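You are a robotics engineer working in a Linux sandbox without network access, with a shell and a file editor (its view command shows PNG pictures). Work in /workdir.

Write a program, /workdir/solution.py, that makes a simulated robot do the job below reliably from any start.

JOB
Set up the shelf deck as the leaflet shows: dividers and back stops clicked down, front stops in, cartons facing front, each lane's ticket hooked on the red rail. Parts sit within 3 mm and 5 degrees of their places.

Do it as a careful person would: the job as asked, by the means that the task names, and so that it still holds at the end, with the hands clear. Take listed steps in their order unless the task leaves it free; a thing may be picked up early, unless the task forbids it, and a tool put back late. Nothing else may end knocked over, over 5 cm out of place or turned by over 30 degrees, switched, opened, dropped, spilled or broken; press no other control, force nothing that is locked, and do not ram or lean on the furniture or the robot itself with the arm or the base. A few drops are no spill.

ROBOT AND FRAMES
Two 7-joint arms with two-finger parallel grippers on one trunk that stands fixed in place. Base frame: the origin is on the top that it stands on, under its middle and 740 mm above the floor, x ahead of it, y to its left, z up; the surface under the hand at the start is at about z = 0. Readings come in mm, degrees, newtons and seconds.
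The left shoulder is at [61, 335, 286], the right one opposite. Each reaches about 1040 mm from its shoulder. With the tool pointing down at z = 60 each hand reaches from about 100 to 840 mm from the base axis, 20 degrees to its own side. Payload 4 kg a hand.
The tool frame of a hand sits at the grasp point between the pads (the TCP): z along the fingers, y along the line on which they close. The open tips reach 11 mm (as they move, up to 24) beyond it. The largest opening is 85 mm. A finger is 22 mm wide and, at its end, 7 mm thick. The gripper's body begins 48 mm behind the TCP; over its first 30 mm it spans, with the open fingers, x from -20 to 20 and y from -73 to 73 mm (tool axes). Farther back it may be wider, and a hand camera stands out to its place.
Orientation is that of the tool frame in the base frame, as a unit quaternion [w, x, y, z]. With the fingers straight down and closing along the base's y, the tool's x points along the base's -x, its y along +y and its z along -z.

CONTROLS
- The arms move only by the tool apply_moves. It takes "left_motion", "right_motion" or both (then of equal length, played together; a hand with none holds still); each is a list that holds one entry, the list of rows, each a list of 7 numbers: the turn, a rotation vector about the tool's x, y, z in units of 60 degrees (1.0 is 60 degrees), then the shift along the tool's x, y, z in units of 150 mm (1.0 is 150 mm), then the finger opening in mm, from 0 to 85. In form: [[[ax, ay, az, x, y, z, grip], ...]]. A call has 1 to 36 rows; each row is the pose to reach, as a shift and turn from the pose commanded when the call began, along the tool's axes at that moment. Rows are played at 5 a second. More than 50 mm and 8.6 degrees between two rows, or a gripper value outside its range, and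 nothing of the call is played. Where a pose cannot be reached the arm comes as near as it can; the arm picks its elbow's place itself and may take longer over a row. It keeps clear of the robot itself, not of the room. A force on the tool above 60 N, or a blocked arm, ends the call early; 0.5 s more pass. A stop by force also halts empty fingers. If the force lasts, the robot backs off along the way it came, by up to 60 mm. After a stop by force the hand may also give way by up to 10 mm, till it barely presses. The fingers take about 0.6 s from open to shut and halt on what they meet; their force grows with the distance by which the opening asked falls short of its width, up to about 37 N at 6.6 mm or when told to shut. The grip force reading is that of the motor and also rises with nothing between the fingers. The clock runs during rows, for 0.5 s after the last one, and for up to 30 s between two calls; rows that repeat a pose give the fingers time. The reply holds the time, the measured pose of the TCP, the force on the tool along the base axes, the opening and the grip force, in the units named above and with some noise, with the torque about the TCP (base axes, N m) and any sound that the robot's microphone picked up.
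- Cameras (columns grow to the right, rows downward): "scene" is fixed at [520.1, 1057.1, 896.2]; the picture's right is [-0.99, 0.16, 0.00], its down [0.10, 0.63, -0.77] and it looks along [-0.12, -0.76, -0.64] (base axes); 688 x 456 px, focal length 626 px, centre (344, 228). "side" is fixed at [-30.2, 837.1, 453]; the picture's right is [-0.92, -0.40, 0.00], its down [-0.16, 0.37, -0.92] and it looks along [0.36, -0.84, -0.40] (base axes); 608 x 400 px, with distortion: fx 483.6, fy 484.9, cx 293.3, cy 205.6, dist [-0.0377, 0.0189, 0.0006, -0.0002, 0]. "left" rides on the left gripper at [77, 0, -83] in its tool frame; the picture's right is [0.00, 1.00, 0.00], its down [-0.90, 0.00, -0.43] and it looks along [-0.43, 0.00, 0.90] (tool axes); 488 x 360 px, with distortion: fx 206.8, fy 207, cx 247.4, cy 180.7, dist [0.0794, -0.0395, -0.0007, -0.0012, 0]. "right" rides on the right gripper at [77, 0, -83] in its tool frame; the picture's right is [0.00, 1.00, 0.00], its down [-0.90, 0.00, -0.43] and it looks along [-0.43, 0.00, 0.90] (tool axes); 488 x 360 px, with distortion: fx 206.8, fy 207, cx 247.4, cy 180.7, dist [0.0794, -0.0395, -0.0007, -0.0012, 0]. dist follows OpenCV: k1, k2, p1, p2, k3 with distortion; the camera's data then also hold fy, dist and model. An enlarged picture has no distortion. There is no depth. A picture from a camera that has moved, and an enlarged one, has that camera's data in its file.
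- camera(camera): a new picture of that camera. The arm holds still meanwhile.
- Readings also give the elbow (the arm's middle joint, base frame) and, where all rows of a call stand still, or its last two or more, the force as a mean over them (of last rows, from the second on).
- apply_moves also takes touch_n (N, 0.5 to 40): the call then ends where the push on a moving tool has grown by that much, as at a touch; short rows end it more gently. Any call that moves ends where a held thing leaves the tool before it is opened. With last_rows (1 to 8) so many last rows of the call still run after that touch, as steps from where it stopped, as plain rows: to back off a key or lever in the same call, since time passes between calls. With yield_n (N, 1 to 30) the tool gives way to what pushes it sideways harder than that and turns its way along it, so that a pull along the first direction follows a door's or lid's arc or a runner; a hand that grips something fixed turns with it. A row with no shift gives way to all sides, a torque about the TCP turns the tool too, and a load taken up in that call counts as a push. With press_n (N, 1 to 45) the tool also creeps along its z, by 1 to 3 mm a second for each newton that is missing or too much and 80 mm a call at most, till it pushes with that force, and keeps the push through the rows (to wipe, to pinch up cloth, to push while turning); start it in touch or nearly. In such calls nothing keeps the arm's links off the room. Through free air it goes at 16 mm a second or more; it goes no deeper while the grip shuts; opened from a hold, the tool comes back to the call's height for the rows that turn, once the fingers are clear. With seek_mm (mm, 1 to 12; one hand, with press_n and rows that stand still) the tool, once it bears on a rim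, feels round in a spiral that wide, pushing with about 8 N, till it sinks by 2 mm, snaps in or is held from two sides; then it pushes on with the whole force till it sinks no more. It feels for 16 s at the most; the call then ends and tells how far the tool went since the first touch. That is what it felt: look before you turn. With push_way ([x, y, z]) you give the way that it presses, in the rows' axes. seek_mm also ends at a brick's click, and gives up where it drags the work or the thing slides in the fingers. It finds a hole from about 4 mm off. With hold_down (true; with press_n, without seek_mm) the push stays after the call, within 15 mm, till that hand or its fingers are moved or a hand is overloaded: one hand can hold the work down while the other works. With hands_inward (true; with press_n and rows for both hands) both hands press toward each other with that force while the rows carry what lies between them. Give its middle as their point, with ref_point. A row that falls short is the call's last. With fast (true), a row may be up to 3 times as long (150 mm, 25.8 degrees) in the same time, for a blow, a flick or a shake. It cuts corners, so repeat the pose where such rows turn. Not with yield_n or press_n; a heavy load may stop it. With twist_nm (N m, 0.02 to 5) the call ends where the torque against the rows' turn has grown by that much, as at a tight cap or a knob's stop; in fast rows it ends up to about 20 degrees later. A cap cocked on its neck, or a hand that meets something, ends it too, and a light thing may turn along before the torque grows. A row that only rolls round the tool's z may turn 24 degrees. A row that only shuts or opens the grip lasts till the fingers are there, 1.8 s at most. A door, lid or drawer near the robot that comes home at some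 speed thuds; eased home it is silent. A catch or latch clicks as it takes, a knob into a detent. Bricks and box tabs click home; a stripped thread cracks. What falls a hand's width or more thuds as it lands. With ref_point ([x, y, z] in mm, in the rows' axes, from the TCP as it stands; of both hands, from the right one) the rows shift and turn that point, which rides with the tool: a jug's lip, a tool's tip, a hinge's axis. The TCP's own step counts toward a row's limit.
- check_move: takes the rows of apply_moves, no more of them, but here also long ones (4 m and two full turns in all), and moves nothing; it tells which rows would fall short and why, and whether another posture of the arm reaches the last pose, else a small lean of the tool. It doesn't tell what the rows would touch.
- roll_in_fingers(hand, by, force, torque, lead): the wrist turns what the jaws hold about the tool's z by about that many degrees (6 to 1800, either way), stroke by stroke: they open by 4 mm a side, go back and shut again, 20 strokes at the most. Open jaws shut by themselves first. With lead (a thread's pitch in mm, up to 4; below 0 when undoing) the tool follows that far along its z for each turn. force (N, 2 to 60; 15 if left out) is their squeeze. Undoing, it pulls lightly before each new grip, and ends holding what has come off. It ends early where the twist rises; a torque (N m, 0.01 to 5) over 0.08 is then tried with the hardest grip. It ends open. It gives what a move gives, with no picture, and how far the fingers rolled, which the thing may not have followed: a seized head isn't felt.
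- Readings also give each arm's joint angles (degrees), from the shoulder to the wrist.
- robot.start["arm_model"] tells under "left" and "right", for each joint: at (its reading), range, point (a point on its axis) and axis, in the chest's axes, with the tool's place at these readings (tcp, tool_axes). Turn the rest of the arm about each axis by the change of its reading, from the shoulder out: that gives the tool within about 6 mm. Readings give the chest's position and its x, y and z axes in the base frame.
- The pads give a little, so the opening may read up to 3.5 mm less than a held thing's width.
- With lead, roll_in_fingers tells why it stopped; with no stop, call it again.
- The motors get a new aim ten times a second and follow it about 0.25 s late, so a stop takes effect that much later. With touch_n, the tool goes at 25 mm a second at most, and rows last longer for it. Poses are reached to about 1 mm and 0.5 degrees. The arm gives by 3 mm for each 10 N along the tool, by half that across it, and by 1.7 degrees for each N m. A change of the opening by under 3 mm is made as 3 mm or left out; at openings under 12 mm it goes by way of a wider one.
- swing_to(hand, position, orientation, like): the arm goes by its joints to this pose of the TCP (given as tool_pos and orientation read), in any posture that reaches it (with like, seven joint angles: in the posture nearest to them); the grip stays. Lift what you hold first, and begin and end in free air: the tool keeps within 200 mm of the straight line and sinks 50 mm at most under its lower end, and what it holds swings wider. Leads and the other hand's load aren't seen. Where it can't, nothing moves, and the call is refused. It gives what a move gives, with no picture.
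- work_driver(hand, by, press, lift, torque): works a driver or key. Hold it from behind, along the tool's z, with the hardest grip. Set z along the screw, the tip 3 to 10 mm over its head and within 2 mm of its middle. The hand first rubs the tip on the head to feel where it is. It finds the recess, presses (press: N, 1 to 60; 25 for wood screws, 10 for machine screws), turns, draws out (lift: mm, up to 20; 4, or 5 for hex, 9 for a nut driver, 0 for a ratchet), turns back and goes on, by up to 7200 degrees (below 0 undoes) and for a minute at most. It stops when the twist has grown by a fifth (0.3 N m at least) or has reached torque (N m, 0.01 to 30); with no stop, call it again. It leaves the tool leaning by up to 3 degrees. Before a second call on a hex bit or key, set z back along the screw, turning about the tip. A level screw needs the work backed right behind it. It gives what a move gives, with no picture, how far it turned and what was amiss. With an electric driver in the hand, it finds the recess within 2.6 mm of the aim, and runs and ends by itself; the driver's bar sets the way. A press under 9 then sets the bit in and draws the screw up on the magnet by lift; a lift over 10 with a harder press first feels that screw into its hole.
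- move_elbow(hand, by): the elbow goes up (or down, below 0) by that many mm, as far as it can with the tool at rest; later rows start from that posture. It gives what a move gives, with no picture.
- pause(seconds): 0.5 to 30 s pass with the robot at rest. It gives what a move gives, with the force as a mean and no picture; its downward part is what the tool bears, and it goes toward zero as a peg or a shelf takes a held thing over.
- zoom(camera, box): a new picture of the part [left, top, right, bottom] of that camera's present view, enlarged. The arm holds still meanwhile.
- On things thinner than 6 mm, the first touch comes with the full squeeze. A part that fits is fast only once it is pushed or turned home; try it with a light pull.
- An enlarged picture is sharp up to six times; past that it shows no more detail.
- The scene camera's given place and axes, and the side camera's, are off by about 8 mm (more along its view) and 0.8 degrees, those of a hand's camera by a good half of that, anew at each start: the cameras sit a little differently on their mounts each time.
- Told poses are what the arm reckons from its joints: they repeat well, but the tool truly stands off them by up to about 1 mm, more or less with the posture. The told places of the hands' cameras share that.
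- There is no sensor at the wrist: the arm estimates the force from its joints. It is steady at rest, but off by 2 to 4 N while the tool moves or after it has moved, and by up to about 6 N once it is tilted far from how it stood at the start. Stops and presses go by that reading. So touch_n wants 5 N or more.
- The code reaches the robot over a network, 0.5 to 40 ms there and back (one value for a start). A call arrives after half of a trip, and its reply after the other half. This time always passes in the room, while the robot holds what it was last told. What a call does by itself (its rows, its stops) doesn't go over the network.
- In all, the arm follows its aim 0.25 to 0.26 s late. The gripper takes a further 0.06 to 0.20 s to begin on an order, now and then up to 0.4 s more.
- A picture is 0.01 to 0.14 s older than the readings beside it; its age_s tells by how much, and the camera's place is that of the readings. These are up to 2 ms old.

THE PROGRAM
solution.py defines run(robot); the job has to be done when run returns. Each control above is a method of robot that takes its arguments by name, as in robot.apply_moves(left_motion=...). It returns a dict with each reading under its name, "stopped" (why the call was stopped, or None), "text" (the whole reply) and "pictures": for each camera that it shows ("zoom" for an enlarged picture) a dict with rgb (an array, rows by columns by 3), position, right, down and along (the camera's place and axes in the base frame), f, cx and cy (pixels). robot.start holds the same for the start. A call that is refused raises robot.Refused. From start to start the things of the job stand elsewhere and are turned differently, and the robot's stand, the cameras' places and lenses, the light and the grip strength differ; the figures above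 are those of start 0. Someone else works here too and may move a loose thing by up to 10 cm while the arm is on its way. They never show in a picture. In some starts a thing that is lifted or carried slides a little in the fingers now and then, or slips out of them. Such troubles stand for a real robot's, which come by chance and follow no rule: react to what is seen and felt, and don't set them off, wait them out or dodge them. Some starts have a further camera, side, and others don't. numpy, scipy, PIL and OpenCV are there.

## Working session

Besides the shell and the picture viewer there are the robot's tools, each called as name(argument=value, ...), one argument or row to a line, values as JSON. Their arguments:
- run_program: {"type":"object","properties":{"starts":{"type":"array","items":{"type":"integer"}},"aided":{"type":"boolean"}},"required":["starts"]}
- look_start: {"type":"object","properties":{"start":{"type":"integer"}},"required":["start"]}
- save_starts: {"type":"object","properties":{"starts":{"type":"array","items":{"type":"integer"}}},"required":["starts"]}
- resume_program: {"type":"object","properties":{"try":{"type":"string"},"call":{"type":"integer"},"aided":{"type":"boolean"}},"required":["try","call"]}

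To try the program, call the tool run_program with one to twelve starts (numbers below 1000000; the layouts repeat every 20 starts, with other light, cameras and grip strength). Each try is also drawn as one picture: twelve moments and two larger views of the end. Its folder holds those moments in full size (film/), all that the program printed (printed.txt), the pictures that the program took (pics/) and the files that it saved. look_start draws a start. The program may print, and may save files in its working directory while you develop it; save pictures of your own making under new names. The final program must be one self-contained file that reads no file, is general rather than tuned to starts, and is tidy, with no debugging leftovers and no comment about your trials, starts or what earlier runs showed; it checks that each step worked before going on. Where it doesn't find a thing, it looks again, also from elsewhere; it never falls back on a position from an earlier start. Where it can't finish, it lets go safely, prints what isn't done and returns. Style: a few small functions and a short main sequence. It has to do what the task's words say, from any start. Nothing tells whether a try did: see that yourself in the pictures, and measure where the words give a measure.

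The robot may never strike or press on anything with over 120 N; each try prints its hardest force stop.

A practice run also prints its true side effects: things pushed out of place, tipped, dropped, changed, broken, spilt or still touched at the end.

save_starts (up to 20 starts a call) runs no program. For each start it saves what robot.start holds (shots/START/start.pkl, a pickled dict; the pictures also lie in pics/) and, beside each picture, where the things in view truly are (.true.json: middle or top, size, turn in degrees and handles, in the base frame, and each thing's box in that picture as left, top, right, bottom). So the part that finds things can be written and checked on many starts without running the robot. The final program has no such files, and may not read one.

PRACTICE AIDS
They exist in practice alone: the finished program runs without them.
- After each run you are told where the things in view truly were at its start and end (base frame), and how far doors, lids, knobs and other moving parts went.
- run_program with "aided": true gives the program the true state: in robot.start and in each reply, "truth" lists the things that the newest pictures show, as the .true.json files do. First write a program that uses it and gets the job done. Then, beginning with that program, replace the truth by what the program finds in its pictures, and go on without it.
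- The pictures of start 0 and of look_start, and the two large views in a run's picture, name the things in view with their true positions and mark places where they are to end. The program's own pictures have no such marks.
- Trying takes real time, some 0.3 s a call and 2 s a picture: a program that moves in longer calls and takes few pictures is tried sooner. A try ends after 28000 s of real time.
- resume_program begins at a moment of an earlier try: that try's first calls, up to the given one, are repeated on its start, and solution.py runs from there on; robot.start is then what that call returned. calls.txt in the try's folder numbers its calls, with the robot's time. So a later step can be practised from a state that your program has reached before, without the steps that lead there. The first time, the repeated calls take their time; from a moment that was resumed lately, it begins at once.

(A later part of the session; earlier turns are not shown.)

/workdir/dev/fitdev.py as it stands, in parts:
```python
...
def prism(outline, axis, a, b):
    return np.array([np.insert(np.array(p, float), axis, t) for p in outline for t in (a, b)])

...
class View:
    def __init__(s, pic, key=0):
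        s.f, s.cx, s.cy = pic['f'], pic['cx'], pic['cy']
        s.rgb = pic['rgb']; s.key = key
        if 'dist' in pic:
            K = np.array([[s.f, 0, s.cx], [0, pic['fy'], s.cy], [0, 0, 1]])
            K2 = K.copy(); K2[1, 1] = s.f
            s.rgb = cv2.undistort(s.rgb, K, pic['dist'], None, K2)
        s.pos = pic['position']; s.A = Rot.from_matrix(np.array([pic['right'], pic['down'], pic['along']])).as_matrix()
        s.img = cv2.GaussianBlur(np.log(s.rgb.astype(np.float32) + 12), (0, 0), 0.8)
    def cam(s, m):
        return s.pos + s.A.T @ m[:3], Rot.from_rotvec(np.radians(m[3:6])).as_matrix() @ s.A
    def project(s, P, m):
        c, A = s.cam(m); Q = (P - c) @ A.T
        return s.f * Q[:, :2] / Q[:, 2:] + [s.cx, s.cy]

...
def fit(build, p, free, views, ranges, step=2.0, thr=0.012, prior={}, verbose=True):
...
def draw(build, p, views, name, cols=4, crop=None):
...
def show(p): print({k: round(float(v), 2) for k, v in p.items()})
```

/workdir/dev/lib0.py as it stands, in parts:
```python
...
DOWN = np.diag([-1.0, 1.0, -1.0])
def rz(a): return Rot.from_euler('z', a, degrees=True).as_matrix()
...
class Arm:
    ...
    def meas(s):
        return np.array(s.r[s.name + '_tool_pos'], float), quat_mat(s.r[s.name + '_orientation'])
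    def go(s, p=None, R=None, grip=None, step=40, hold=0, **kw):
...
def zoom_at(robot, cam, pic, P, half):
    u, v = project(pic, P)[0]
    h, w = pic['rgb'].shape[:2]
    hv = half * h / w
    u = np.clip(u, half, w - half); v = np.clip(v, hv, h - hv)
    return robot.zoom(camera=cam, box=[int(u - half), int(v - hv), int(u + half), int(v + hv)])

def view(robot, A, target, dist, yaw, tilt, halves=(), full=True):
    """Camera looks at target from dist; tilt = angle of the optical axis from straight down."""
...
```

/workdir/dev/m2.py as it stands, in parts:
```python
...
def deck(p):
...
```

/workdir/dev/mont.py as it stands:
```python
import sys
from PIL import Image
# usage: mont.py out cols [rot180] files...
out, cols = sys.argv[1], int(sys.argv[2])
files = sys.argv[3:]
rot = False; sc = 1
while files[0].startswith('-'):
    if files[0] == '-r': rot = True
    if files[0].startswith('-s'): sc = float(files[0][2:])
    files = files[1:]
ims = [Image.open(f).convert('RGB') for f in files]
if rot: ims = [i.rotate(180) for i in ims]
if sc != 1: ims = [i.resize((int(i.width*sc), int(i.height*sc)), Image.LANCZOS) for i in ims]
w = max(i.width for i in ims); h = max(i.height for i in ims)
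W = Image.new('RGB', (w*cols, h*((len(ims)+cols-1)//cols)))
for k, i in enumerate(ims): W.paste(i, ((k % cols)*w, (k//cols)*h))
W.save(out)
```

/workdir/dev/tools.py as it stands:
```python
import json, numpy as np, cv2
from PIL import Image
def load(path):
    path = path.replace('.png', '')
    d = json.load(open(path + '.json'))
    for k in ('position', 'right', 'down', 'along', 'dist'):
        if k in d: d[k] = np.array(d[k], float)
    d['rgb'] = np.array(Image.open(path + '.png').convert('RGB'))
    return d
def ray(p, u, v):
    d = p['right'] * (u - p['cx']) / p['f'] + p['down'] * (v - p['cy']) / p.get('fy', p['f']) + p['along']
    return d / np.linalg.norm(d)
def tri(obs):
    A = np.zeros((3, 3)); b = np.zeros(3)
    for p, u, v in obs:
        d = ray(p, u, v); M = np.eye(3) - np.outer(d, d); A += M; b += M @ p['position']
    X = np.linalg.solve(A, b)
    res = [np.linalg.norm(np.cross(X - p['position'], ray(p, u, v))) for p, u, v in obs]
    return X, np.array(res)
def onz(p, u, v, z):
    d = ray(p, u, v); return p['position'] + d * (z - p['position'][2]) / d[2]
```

View /workdir/view/a.png

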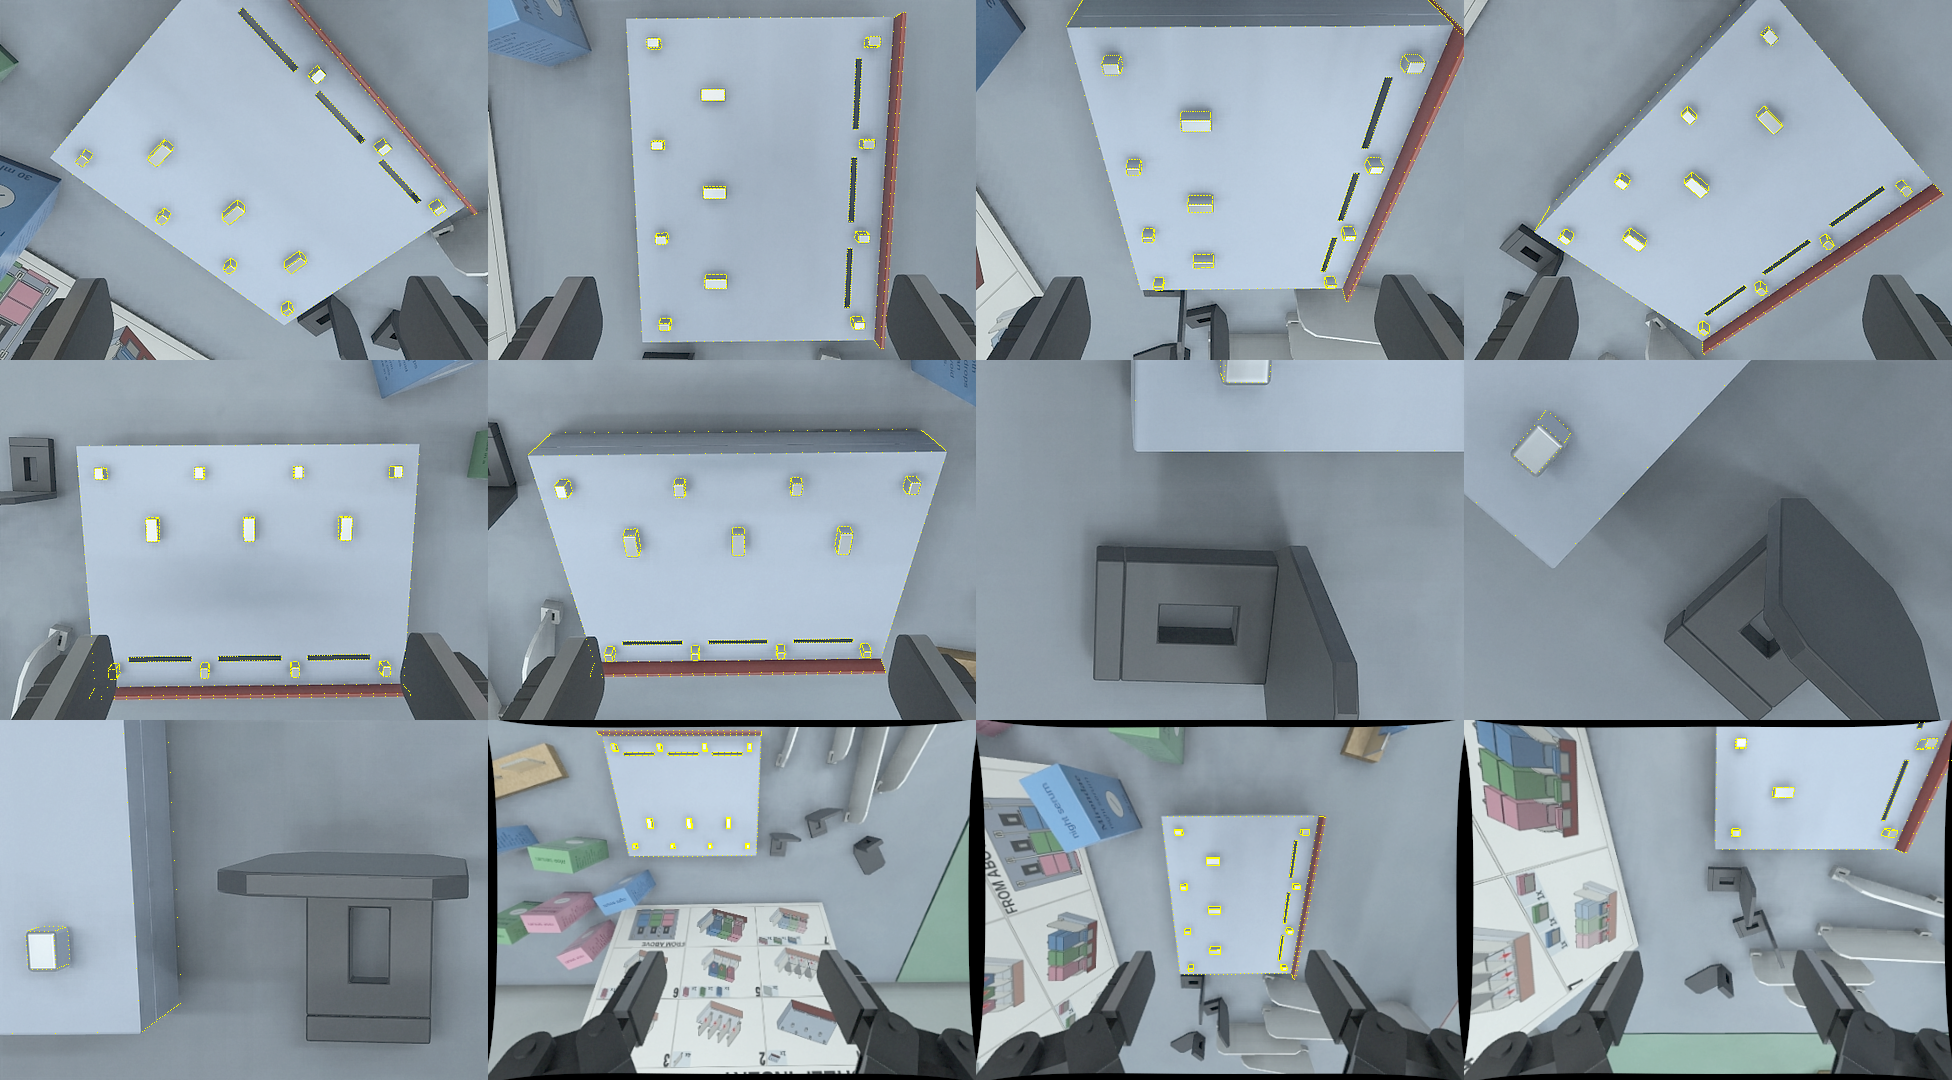

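```bash
cd /workdir; export OMP_NUM_THREADS=1; cat >> dev/m2.py <<'EOF'
p['z']=5; p['H']-=5; p['Hr']-=5
p=fit(deck,p,free,views2,[2,1.5,1,1,0.7,0.7],prior=pri); show(p)
for v in views2: v.cx-=0.5; v.cy-=0.5
p=fit(deck,p,free,views2,[2,1.5,1,1,0.7,0.7],prior=pri); show(p)
p['H']+=0; p['z']=0; p['c0_2']+=5
p=fit(deck,p,[k for k in free if k!='z'],views2,[3,3,2,1.5,1,1,0.7,0.7],prior=pri); show(p)
EOF
time python3 dev/m2.py | tail -24
```

```text
{'x': 353.56, 'y': 69.72, 'z': 0.0, 'yaw': -0.02, 'H': 34.77, 'xf': -83.12, 'xb': 86.71, 'W': 111.84, 'xr': -85.77, 'Wr': 111.51, 'Hr': 46.72, 'px': 68.82, 'pl': 3.68, 'pw': 2.7, 'ph': 7.85, 'pitch_': 63.9, 'bx': 32.07, 'bl': 7.53, 'bw': 3.56, 'bh': 7.48, 'sx': -62.03, 'sw': 1.92, 'sl': 22.42, 'c0_0': -4.3, 'c0_1': -5.25, 'c0_2': 2.57, 'c0_3': -0.02, 'c0_4': -0.31, 'c0_5': -0.4}
rng 2 n 7068 med 0.22
rng 1.5 n 7058 med 0.217
rng 1 n 7051 med 0.216
rng 1 n 7053 med 0.213
rng 0.7 n 7049 med 0.211
rng 0.7 n 7049 med 0.209
{'x': 353.56, 'y': 69.72, 'z': 3.4, 'yaw': -0.02, 'H': 31.38, 'xf': -83.12, 'xb': 86.71, 'W': 111.84, 'xr': -85.76, 'Wr': 111.53, 'Hr': 43.32, 'px': 68.82, 'pl': 3.68, 'pw': 2.7, 'ph': 7.85, 'pitch_': 63.9, 'bx': 32.08, 'bl': 7.53, 'bw': 3.56, 'bh': 7.48, 'sx': -62.03, 'sw': 1.92, 'sl': 22.42, 'c0_0': -4.3, 'c0_1': -5.26, 'c0_2': 2.57, 'c0_3': -0.02, 'c0_4': -0.31, 'c0_5': -0.4}
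rng 2 n 7070 med 0.201
rng 1.5 n 7059 med 0.202
rng 1 n 7055 med 0.199
rng 1 n 7059 med 0.197
rng 0.7 n 7054 med 0.196
rng 0.7 n 7055 med 0.194
{'x': 353.59, 'y': 69.74, 'z': 3.43, 'yaw': -0.01, 'H': 31.32, 'xf': -83.2, 'xb': 86.74, 'W': 111.9, 'xr': -85.85, 'Wr': 111.6, 'Hr': 43.22, 'px': 68.91, 'pl': 3.69, 'pw': 2.61, 'ph': 7.72, 'pitch_': 63.93, 'bx': 32.0, 'bl': 7.45, 'bw': 3.52, 'bh': 7.46, 'sx': -62.11, 'sw': 1.91, 'sl': 22.41, 'c0_0': -4.25, 'c0_1': -5.39, 'c0_2': 2.5, 'c0_3': -0.06, 'c0_4': -0.23, 'c0_5': -0.38}
rng 3 n 6958 med 0.316
rng 3 n 7075 med 0.213
rng 2 n 7097 med 0.211
rng 1.5 n 7077 med 0.206
rng 1 n 7070 med 0.201
rng 1 n 7069 med 0.204
rng 0.7 n 7066 med 0.2
rng 0.7 n 7068 med 0.199
{'x': 353.59, 'y': 69.73, 'z': 0.0, 'yaw': -0.01, 'H': 34.76, 'xf': -83.2, 'xb': 86.74, 'W': 111.91, 'xr': -85.85, 'Wr': 111.6, 'Hr': 46.66, 'px': 68.91, 'pl': 3.69, 'pw': 2.61, 'ph': 7.72, 'pitch_': 63.93, 'bx': 31.98, 'bl': 7.43, 'bw': 3.52, 'bh': 7.47, 'sx': -62.11, 'sw': 1.91, 'sl': 22.41, 'c0_0': -4.27, 'c0_1': -5.36, 'c0_2': 2.48, 'c0_3': -0.07, 'c0_4': -0.24, 'c0_5': -0.37}
real	0m7.534s
user	0m7.424s
sys	0m0.104s
```

```bash
cd /workdir; export OMP_NUM_THREADS=1; sed -i "s/s.f, s.cx, s.cy = pic\['f'\], pic\['cx'\], pic\['cy'\]/s.f, s.cx, s.cy = pic['f'], pic['cx'] - 0.5, pic['cy'] - 0.5/" dev/fitdev.py; cat >> dev/fitdev.py <<'EOF'
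def tri2(obs, m):
    A = np.zeros((3, 3)); b = np.zeros(3); rays = []
    for v, x, y in obs:
        c, Ax = v.cam(m); d = Ax.T @ [(x - v.cx) / v.f, (y - v.cy) / v.f, 1]; d /= np.linalg.norm(d)
        M = np.eye(3) - np.outer(d, d); A += M; b += M @ c; rays.append((c, d))
    X = np.linalg.solve(A, b)
    return X.round(1), np.array([np.linalg.norm(np.cross(X - c, d)) for c, d in rays]).round(1)
def onplane(v, x, y, m, n, p0):
    c, Ax = v.cam(m); d = Ax.T @ [(x - v.cx) / v.f, (y - v.cy) / v.f, 1]
    return c + d * ((np.array(p0) - c) @ n) / (d @ n)
EOF
cat > dev/m3.py <<'EOF'
import sys; sys.path.insert(0,'dev')
from fitdev import *
np.set_printoptions(precision=1, suppress=True)
P='runs/005_start0/pics/'
V={n:View(load(P+'%03d_zoom'%n)) for n in (34,35,36,39,40,41,44,45,46,50,51,52,55,56,57)}
m=np.array([-4.27,-5.36,2.48,-0.07,-0.24,-0.37])
def T(*o): return tri2([(V[n],x%488,y%360) for n,x,y in o],m)
print('foot top rear -y',T((34,121,201),(44,1283,681),(39,1666,281)))
print('foot top rear +y',T((34,118,320),(44,1406,683)))
print('foot bottom rear -y',T((34,122,186),(39,1665,267)))
print('hole front -y',T((34,264,246),(44,1325,547)))
print('hole rear -y',T((34,183,245),(44,1325,623)))
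print('hole rear +y',T((34,181,283),(44,1365,624)))
print('plate top -y rear',T((34,360,338),(44,1221,535),(39,1773,275)))
print('plate chamfer -y rear',T((34,358,303),(44,1194,531),(39,1765,251)))
print('plate chamfer -y front',T((34,380,303),(44,1194,509),(39,1782,241)))
print('plate low -y front',T((34,331,186),(39,1805,139)))
print('lying: foot top corners',T((36,1257,291),(46,327,885)),T((36,1318,345),(46,445,798)),T((36,1345,330),(46,445,798)))
print('lying plate',T((36,1076,264),(41,677,668)),T((36,1141,317),(41,792,694)),T((36,1276,153),(41,767,489),(46,227,860)),T((36,1218,162),(41,723,535),(46,238,933)))
print('div ends',T((50,697,1064),(55,82,1313)),T((50,786,759),(55,417,1316)))
EOF
python3 dev/m3.py
```

```text
foot top rear -y (array([447.4, 211.7,   9.5]), array([0.1, 0.3, 0.3]))
foot top rear +y (array([448.2, 239.2,   9.7]), array([0., 0.]))
foot bottom rear -y (array([447.3, 210.9,   3.1]), array([0.1, 0.1]))
hole front -y (array([417.4, 221.6,   9.8]), array([0.1, 0.1]))
hole rear -y (array([434.4, 221.3,   9.9]), array([0., 0.]))
hole rear +y (array([434.7, 230.2,   9.9]), array([0., 0.]))
plate top -y rear (array([409.3, 209.6,  71.1]), array([1.1, 0.8, 1.7]))
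plate chamfer -y rear (array([408.9, 205.5,  68.2]), array([0.5, 0.3, 0.6]))
plate chamfer -y front (array([405.4, 205.7,  68.5]), array([0.2, 0.2, 0.2]))
plate low -y front (array([404.2, 210.1,   7.8]), array([1.1, 1.1]))
lying: foot top corners (array([431.4, 369.7,  43.8]), array([3.8, 3.8])) (array([415.1, 390.4,  44.4]), array([4.1, 4.1])) (array([411.5, 390.4,  41.8]), array([0.1, 0.1]))
lying plate (array([485.3, 402.3,   9. ]), array([2.5, 2.5])) (array([468.6, 435.7,   5.3]), array([0.1, 0.1])) (array([428.3, 368.8,   1.6]), array([0.1, 0.2, 0.1])) (array([445.1, 371.5,   3.3]), array([0.8, 0.7, 0.2]))
div ends (array([336.8, 385.4,  54.9]), array([0.3, 0.3])) (array([197. , 426.8,  54.3]), array([0.8, 0.8]))
```

```bash
cd /workdir; export OMP_NUM_THREADS=1; cat >> dev/m3.py <<'EOF'
M={f'c0_{i}':m[i] for i in range(6)}
def stop(p):
    W,w,Hh,c,tz=p['W'],p['wb'],p['Hh'],p['ch'],p['tz']
    out=[(-w,0),(w,0),(W,tz),(W,Hh-c),(W-c,Hh),(c-W,Hh),(-W,Hh-c),(-W,tz)]
    h=p['h']; a,b=p['hl'],p['hw']
    return [prism(out,0,p['x0'],p['x1']),box(p['x1'],p['x2'],-p['w'],p['w'],0,h)],[np.array([[-a,-b,h],[a,-b,h],[a,b,h],[-a,b,h]]),np.array([[-a,b,0],[a,b,0],[a,-b,0],[-a,-b,0]])]
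p=dict(x=426,y=225.8,z=2,yaw=-1.3,W=22,wb=16,Hh=70,ch=5,tz=14,h=8,hl=8.5,hw=4.5,x0=-21,x1=-17.5,x2=21.7,w=14,**M)
free=[k for k in p if k[0:2]!='c0']; pri={k:(p[k],5) for k in free}
vs=[V[n] for n in (34,39,40,44,45,35)]
p=fit(stop,p,free,vs,[3,2,2,1.5,1,1,0.7,0.7],prior=pri,verbose=False); show(p); draw(stop,p,vs[:4],'view/a.png')
q=dict(p); q.update(x=425,y=385,z=23,yaw=-140,pitch=-90)
# lying: plate face down
print(T((36,1345,330),(46,445,798)),T((36,1332,205),(46,330,787),(41,867,498)),T((36,1276,153),(41,767,489),(46,227,860)))
q['yaw']=np.degrees(np.arctan2(371.5-390,445-425))+0
c=(np.array([428.3,368.8])+0); 
def div(p):
    L,Hh=p['L'],p['Hh']
    out=[(-L,0),(L,0),(L,Hh-p['b1']),(L-p['b2'],Hh),(-L+p['f2'],Hh),(-L+p['f3'],Hh-p['f4']),(-L,Hh-p['f1'])]
    S=[prism(out,1,-p['t'],p['t'])]
    for s in (-1,1): S.append(box(s*69-p['sl'],s*69+p['sl'],-p['sw'],p['sw'],0,p['sh']))
    return S,[]
p=dict(x=267,y=406,z=2,yaw=-16.6,L=75,Hh=58,b1=6,b2=6,f1=20,f2=20,f3=6,f4=6,t=1.5,sl=8,sw=7,sh=8,**M)
free=[k for k in p if k[0:2]!='c0']; pri={k:(p[k],5) for k in free}
vs=[V[n] for n in (50,51,52,55)]+[View(load(P+'%03d_left'%n)) for n in (33,38,54,49)]
p=fit(div,p,free,vs,[3,3,2,2,1.5,1,1,0.7,0.7],prior=pri,verbose=False); show(p); draw(div,p,vs[:4],'view/b.png')
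EOF
python3 dev/m3.py | tail -3; python3 dev/mont.py view/c.png 1 view/a.png view/b.png
```

```text
{'x': 426.08, 'y': 225.93, 'z': 0.81, 'yaw': -1.62, 'W': 20.92, 'wb': 13.74, 'Hh': 73.98, 'ch': 5.97, 'tz': 15.98, 'h': 8.93, 'hl': 8.54, 'hw': 4.68, 'x0': -19.87, 'x1': -16.07, 'x2': 21.97, 'w': 13.85, 'c0_0': -4.27, 'c0_1': -5.36, 'c0_2': 2.48, 'c0_3': -0.07, 'c0_4': -0.24, 'c0_5': -0.37}
(array([411.5, 390.4,  41.8]), array([0.1, 0.1])) (array([411.6, 391.3,   0.7]), array([0.3, 0.3, 0.2])) (array([428.3, 368.8,   1.6]), array([0.1, 0.2, 0.1]))
{'x': 267.33, 'y': 405.59, 'z': 2.16, 'yaw': -17.1, 'L': 76.77, 'Hh': 56.49, 'b1': 12.83, 'b2': 10.17, 'f1': 13.09, 'f2': 22.61, 'f3': 6.59, 'f4': 1.94, 't': 1.47, 'sl': 7.91, 'sw': 6.95, 'sh': 8.35, 'c0_0': -4.27, 'c0_1': -5.36, 'c0_2': 2.48, 'c0_3': -0.07, 'c0_4': -0.24, 'c0_5': -0.37}
```

View /workdir/view/c.png

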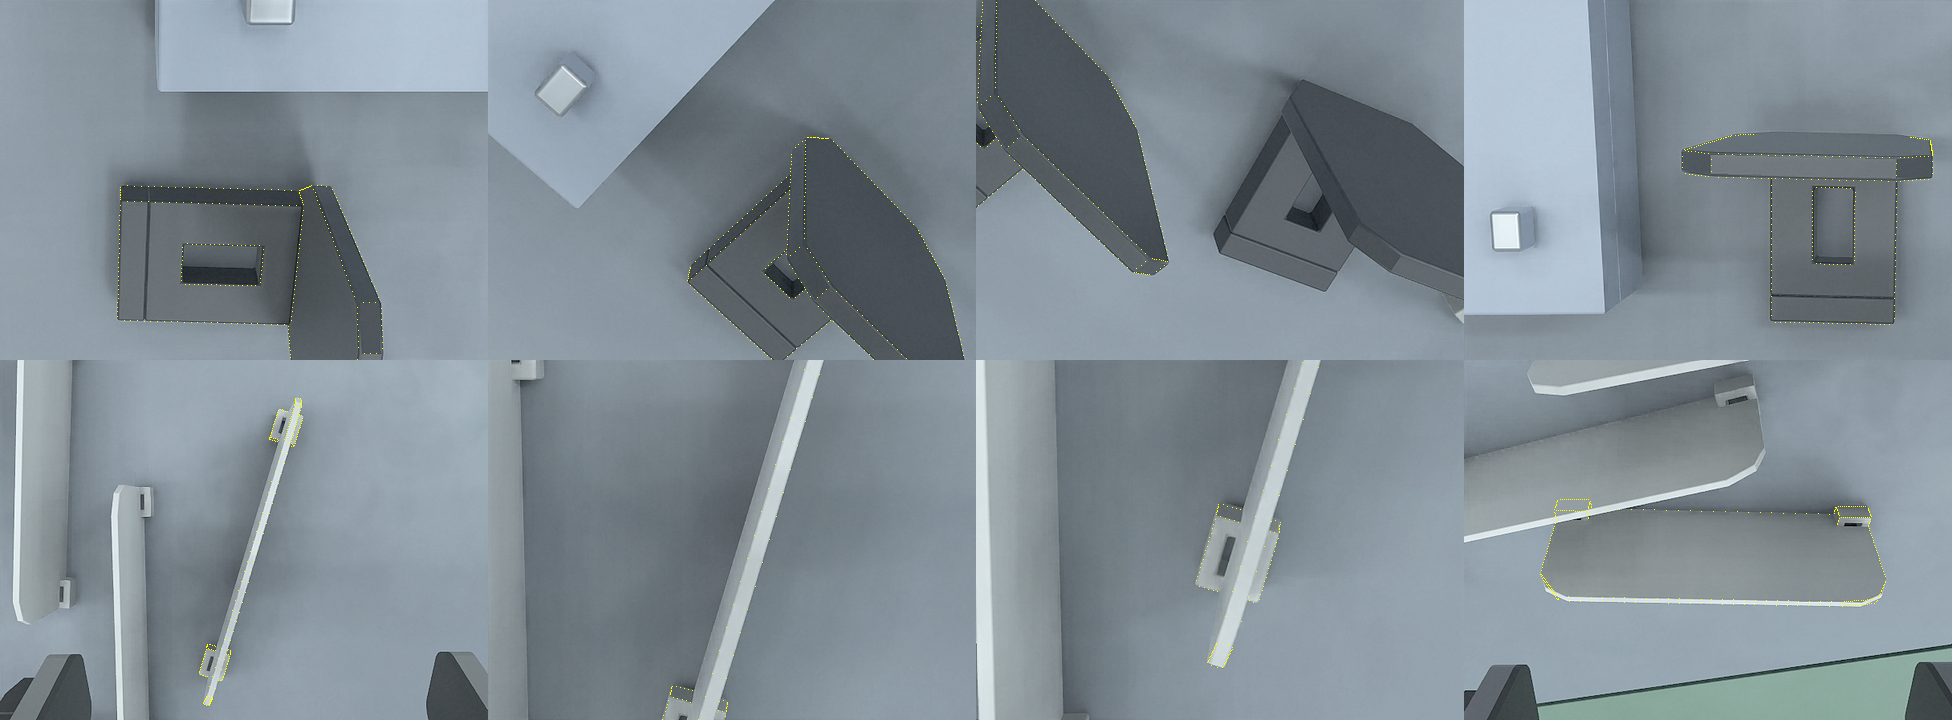

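```bash
cd /workdir; export OMP_NUM_THREADS=1; cat >> dev/fitdev.py <<'EOF'
def rectify(v, m, o, ex, ey, xr, yr, sc=4, grid=10):
    xs = np.arange(xr[0], xr[1], 1 / sc); ys = np.arange(yr[1], yr[0], -1 / sc)
    X, Y = np.meshgrid(xs, ys)
    uv = v.project(np.array(o) + X.reshape(-1, 1) * ex + Y.reshape(-1, 1) * ey, m).astype(np.float32)
    im = cv2.remap(v.rgb, uv[:, 0].reshape(X.shape), uv[:, 1].reshape(X.shape), cv2.INTER_CUBIC)
    im = (255 * (im / 255.) ** 0.7).astype(np.uint8)
    if grid:
        for x in range(int(np.ceil(xr[0] / grid) * grid), int(xr[1]), grid):
            u = int(round((x - xr[0]) * sc)); im[::3, u] = (255, 255, 0); cv2.putText(im, str(x), (u + 1, 10), 0, 0.33, (255, 0, 0))
        for y in range(int(np.ceil(yr[0] / grid) * grid) , int(yr[1]), grid):
            u = min(int(round((yr[1] - y) * sc)), im.shape[0] - 1); im[u, ::3] = (255, 255, 0); cv2.putText(im, str(y), (0, u - 1), 0, 0.33, (255, 0, 0))
    return im
def save(name, im): cv2.imwrite(name, np.ascontiguousarray(im[..., ::-1]))
EOF
cat > dev/m4.py <<'EOF'
import sys; sys.path.insert(0,'dev')
from fitdev import *
np.set_printoptions(precision=1, suppress=True)
P='runs/005_start0/pics/'
m=np.array([-4.27,-5.36,2.48,-0.07,-0.24,-0.37])
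a=np.radians(-17.1); ex=np.array([np.cos(a),np.sin(a),0]); ey=np.array([-ex[1],ex[0],0])
im=rectify(View(load(P+'055_zoom')),m,np.array([267.33,405.59,1])-1.5*ey,ex,np.array([0,0,1]),(-90,90),(-10,70),6)
save('view/a.png',im)
# right camera: calibrate on tickets
V={n:View(load(P+'%03d_zoom'%n)) for n in (62,63,64,68,69,70,73,74,75,79,80,81,84,85,86,89,90,91,95,96,97)}
obs=dict(
 tfl=[(62,137,119),(68,1594,168),(73,1096,598),(79,690,767),(84,195,1232),(89,1598,1276),(95,1120,1703)],
 tfr=[(62,386,175),(68,1848,219),(73,1324,472),(79,694,1021),(84,209,1381),(89,1780,1375),(95,1361,1686)],
)
obs=dict(
 A=[(62,137,119),(68,1594,168),(73,1096,598),(79,694,1021),(84,209,1381),(89,1780,1375),(95,1361,1686)],
 B=[(62,386,175),(68,1848,219),(73,1324,472),(79,690,767),(84,195,1232),(89,1598,1276),(95,1120,1703)],
 C=[(62,130,162),(68,1587,205),(73,1122,632),(79,737,1024),(84,246,1390),(89,1807,1369),(95,1364,1668)],
 D=[(62,377,219),(68,1837,254),(73,1343,505),(79,735,766),(84,240,1243),(89,1609,1251),(95,1116,1684)],
 lipD=[(79,762,760),(84,270,1177),(89,1636,1195),(95,1114,1612)],
 botB=[(68,1837,123),(73,1345,420),(89,1652,1146),(95,1112,1567)],
 botA=[(68,1613,79),(89,1827,1258),(95,1350,1553)],
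 F1=[(64,1136,233),(70,665,605),(75,196,996),(81,1773,1030),(91,858,1791)],
 F2=[(64,1319,192),(70,811,581),(75,295,910),(81,1650,783),(91,600,1708)],
 base1=[(63,569,101),(69,64,436)],
)
def res(x):
    return np.concatenate([(V[i].project(x[6+3*k:9+3*k][None],x[:6])[0]-[u%488,v%360]) for k,o in enumerate(obs.values()) for i,u,v in o]+[x[:3]*0.3,x[3:6]*3])
r=least_squares(res,np.r_[np.zeros(6),np.tile([220,-210,40],len(obs))]); r=least_squares(res,r.x,loss='soft_l1')
print(r.x[:6],r.fun.round(0))
for k,n in enumerate(obs): print(n,r.x[6+3*k:9+3*k])
EOF
python3 dev/m4.py
```

```text
[-2.8  4.1 -1.5  0.1 -0.2  0.2] [  2.  -0.   1.  -1.  -1.   1.   2.   2.   1.  -2.   1.   2.  -1.   0.
   0.   1.   1.  -1. -27.  21.  -1.  -0.   0.  -2.   0.  -0.   0.   0.
   1.  -1.   1.   0.  -1.   1.  -0.   1.   1.  -0.   1.  -1.  -0.   0.
   0.  -0.   1.  -0. -17.  25.  -2.  -1.   0.  -5.  15.   9.  -0.  -1.
  -0.   0.  -0.   0.   6.  -3.  -1.   1.   0.   8. -12.  -0. -22.  -6.
   1.  -0. -16.   0. -22.  -4.   0.   0.   3.  -5.  -3.   1.  -6.   0.
   0. -21.   1.   0.  -0.  -0.   3.   4.  -1.  -0.  19.   4.  -3.  -1.
   3.   0.  -2.   0.  -1.   1.  -0.   0.  -0.   1.]
A [ 190.6 -232.1   57.8]
B [ 200.8 -187.4   58. ]
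C [ 198.3 -233.7   57.7]
D [ 208.7 -188.8   57.4]
lipD [ 208.4 -188.8   42.7]
botB [ 199.3 -186.8   27. ]
botA [ 188.1 -234.2   27. ]
F1 [ 323.2 -259.3   52.2]
F2 [ 315.  -224.5   53.3]
base1 [ 156.  -314.7    5.5]
```

View /workdir/view/a.png

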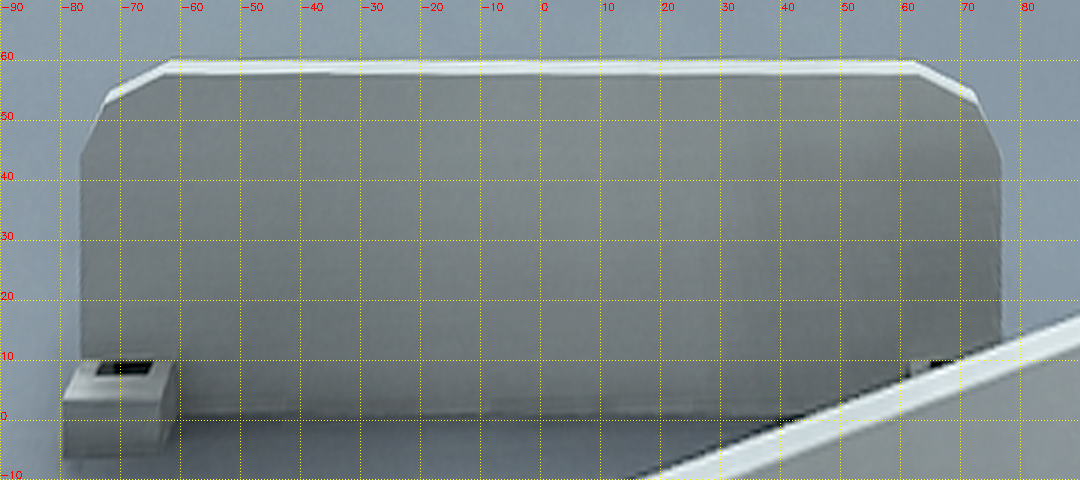

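```bash
cd /workdir; export OMP_NUM_THREADS=1; cat >> dev/m4.py <<'EOF'
M={f'c0_{i}':r.x[i] for i in range(6)}
def tick(p):
    S=[]
    for k in (-1,0,1):
        y=k*78
        S+= [box(p['x0'],p['x1'],y-24,y+24,p['z0'],58), box(p['x1'],p['x3'],y-24,y+24,p['z1'],58), box(p['x2'],p['x3'],y-24,y+24,p['z2'],p['z1'])]
    S+=[box(p['bx0'],p['bx1'],-p['bL'],p['bL'],0,p['bh']),box(p['kx0'],p['kx1'],-p['kL'],p['kL'],p['bh'],p['z1'])]
    return S,[]
p=dict(x=199.5,y=-210.3,z=0,yaw=-13,x0=-4.5,x1=-2.5,x2=2.5,x3=4.5,z0=20,z1=42.5,z2=31,bx0=-19,bx1=19,bL=117,bh=10,kx0=-1.2,kx1=1.2,kL=114,**M)
free=[k for k in p]; pri={k:(p[k],5) for k in free}; pri['x0']=(-4.5,.01)
vs=[V[n] for n in (62,63,68,69,73,74,79,80,84,85,89,90,95,96)]
p=fit(tick,p,free,vs,[4,3,3,2,2,1.5,1,1,0.7,0.7],prior=pri,verbose=False); show(p); draw(tick,p,[V[n] for n in (68,69,73,84,85,89,95,96)],'view/a.png')
M={k:p[k] for k in M}
def front(p):
    S=[];L=[]
    for k in (-1,0,1):
        y=k*78;c=p['ch'];w=p['w'];h=p['top']
        S+= [prism([(y-w,p['bh']),(y+w,p['bh']),(y+w,h-c),(y+w-c,h),(y-w+c,h),(y-w,h-c)],0,-p['t'],p['t'])]
        a,b=p['sw'],p['sl']; z=p['bh']
        L.append(np.array([[-a,y-b,z],[a,y-b,z],[a,y+b,z],[-a,y+b,z]]))
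    S+=[box(p['bx0'],p['bx1'],-p['bL'],p['bL'],0,p['bh'])]
    return S,L
p=dict(x=323.4,y=-244.3,z=0,yaw=14,ch=4,w=22,top=51,t=1.5,bx0=-22,bx1=22,bL=117,bh=16,sw=2.2,sl=23,**M)
free=[k for k in p if k[:2]!='c0']; pri={k:(p[k],5) for k in free}
vs=[V[n] for n in (64,70,75,81,86,91,97,63,69,74,80,85)]+[View(load(P+'%03d_right'%n)) for n in (0,61,67,72,78)]
p=fit(front,p,free,vs,[5,4,3,3,2,2,1.5,1,1,0.7,0.7],prior=pri,verbose=False); show(p); draw(front,p,vs[:3]+vs[13:14],'view/b.png')
EOF
python3 dev/m4.py | tail -2;  python3 - <<'EOF'
from PIL import Image
a=Image.open('view/a.png');b=Image.open('view/b.png')
W=Image.new('RGB',(a.width,a.height+b.height));W.paste(a,(0,0));W.paste(b,(0,a.height));W.save('view/c.png')
EOF
```

```text
{'x': 199.46, 'y': -210.5, 'z': 0.34, 'yaw': -13.11, 'x0': -4.48, 'x1': -4.48, 'x2': 1.46, 'x3': 4.12, 'z0': 21.0, 'z1': 41.74, 'z2': 31.55, 'bx0': -20.05, 'bx1': 19.6, 'bL': 117.97, 'bh': 11.5, 'kx0': -1.07, 'kx1': 0.77, 'kL': 114.93, 'c0_0': -1.26, 'c0_1': 3.57, 'c0_2': -9.95, 'c0_3': 0.14, 'c0_4': 0.23, 'c0_5': 0.16}
{'x': 323.56, 'y': -244.61, 'z': 0.45, 'yaw': 14.11, 'ch': 3.85, 'w': 21.75, 'top': 50.8, 't': 1.54, 'bx0': -21.72, 'bx1': 22.17, 'bL': 114.88, 'bh': 16.08, 'sw': 1.83, 'sl': 22.99, 'c0_0': -1.26, 'c0_1': 3.57, 'c0_2': -9.95, 'c0_3': 0.14, 'c0_4': 0.23, 'c0_5': 0.16}
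```

View /workdir/view/c.png

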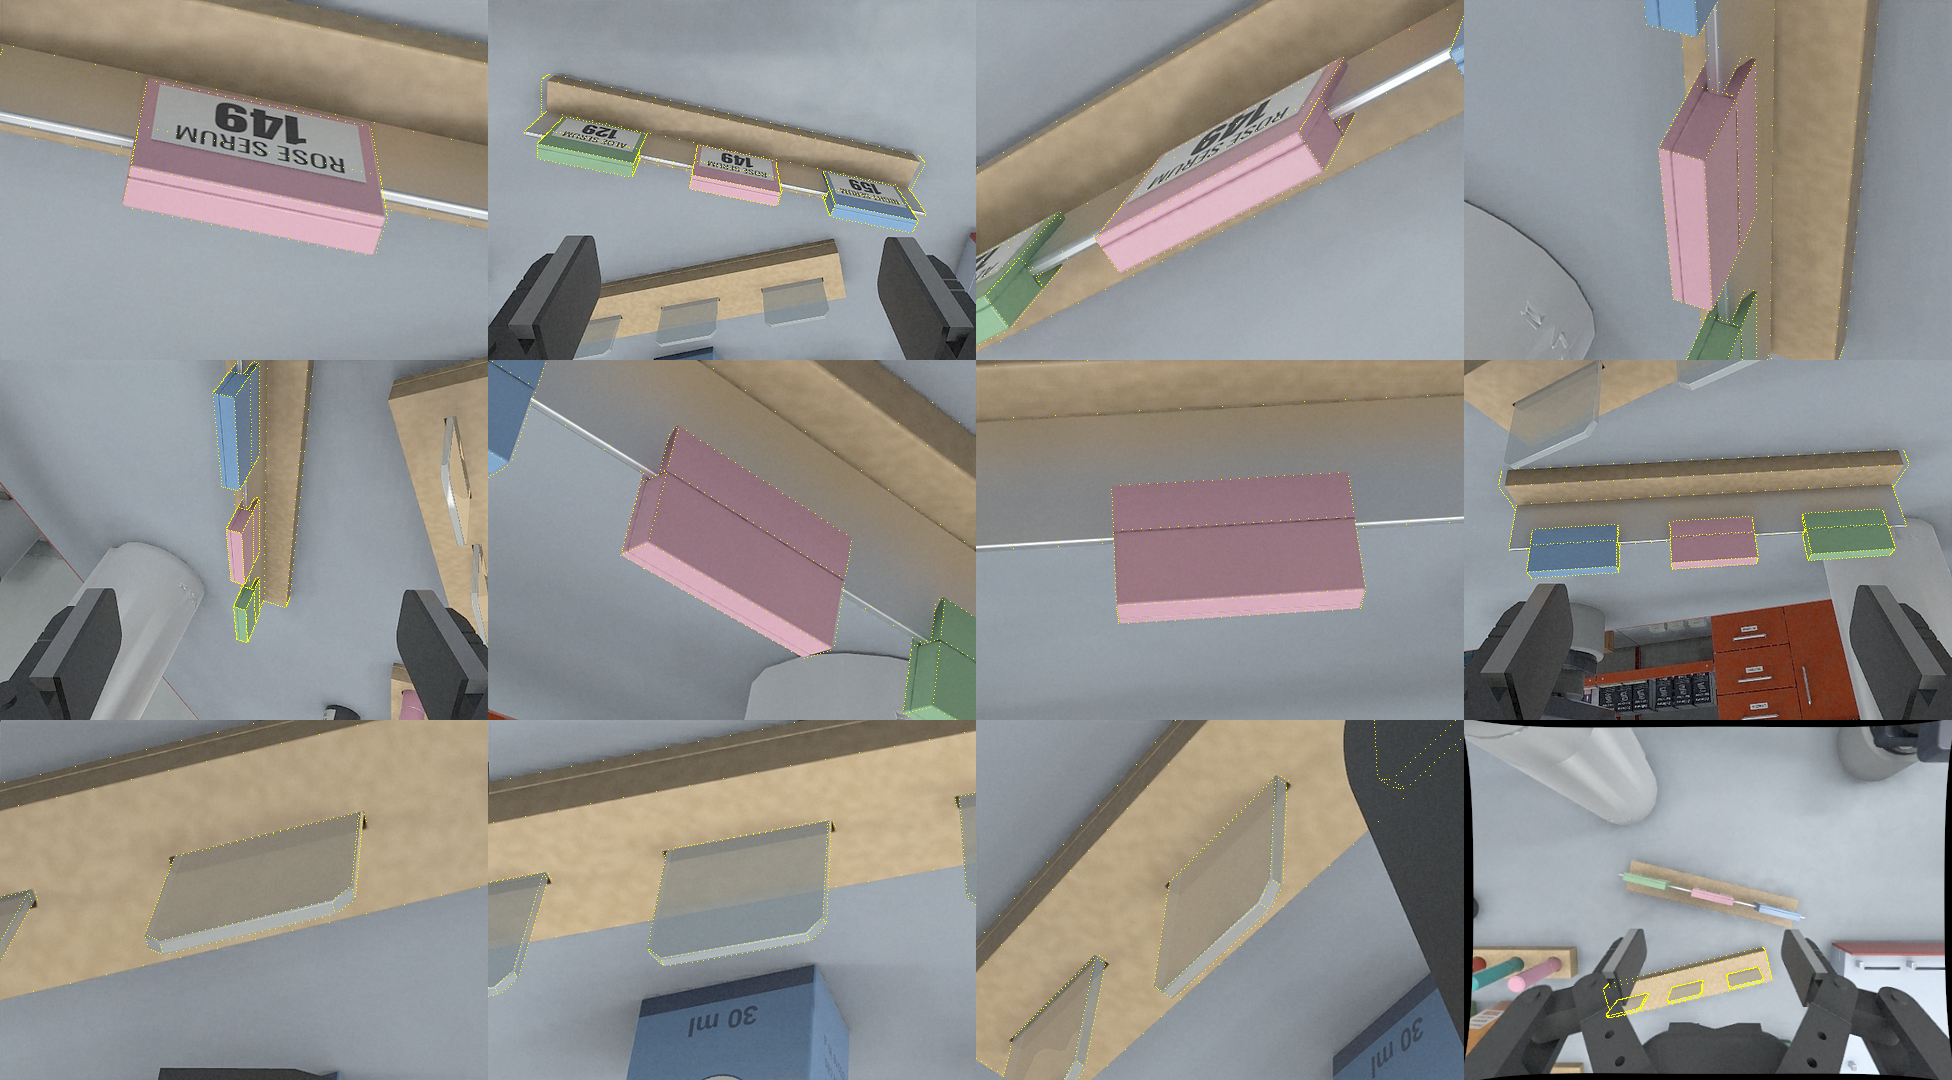

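```bash
cd /workdir
cat > dev/ex4.py <<'EOF'
def say(tag, A):
    r = A.r; n = A.name
    extra = [l for l in r['text'].split('\n') if not any(l.startswith(k) for k in ('left_', 'right_', 'chest', 'clock'))]
    print(tag, r['clock'], r[n + '_tool_pos'], 'F', r[n + '_ft_force'], 'T', r[n + '_torque'], 'gap', r[n + '_finger_gap'], r[n + '_gripper_force'], r['stopped'], extra, [k for k in r if not k.startswith(('left', 'right', 'chest')) and k not in ('text', 'stopped', 'clock', 'pictures')])

def run(robot):
    L, R = Arm(robot, 'left'), Arm(robot, 'right')
    D = np.array([353.6, 69.7, 0])
    R.go([400, -300, 330])
    H = rz(180) @ DOWN
    L.go([380, 150, 300], rz(90) @ DOWN); L.go([340, 70, 200], H, grip=0)
    L.go([340, 70, 70], hold=2); say('above', L)
    L.go([340, 70, 45], step=2, touch_n=5); say('deck', L)
    L.go([340, 70, 200]); L.go([330, 500, 200]); L.go([330, 500, 40], hold=2)
    L.go([330, 500, 10], step=2, touch_n=5); say('table', L)
    L.go([330, 500, 40], grip=34); L.go(hold=4);  L.go([330, 500, 10], step=2, touch_n=5); say('table34', L)
    L.go([330, 500, 40], grip=56); L.go(hold=4);  L.go([330, 500, 10], step=2, touch_n=5); say('table56', L)
    L.go([330, 500, 130], grip=25)
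    G = rz(180 - 17.1) @ DOWN
    L.go([267.3, 405.6, 110], G, hold=2)
    pic = robot.camera(camera='left')['pictures']['left']
    L.go([267.3, 405.6, 56], hold=2); say('around', L)
    L.go(grip=0, hold=2); say('grip', L)
    L.go([267.3, 405.6, 170]); say('lift', L)
    robot.camera(camera='left')
    L.go(D + [0, 96, 170], H)
    L.go(D + [0, 96, 56 + 33 + 14], H, hold=3); say('hover', L)
    pic = robot.camera(camera='left')['pictures']['left']
    zoom_at(robot, 'left', pic, D + [69, 96, 45], 50)
    view(robot, R, D + [0, 96, 60], 300, 90 - 360, 55, [(D + [0, 96, 60], 90)]) if 0 else None
    view(robot, R, D + [0, 96, 60], 300, 35, 50, [(D + [0, 96, 60], 90)])
    L.go(D + [0, 96, 56 + 33 - 3], step=2, touch_n=6); say('down', L)
    robot.camera(camera='right')
    for f in (10, 20, 30, 40):
        L.go(hold=4, press_n=f); L.p, L.R = L.meas(); say('press%d' % f, L)
    L.go(grip=25, hold=2); say('open', L)
    L.go(L.p + [0, 0, 60], hold=2); say('up', L)
    pic = robot.camera(camera='right')['pictures']['right']
    zoom_at(robot, 'right', pic, D + [0, 96, 60], 90)
    print(robot.check_move(right_motion=[[[0, 0, 0, 2, 0, 1, 50], [0, 0, 0, 2, -2, 1, 50]]]))
EOF
cat dev/lib0.py dev/ex4.py > solution.py
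```

```text
(no output)
```

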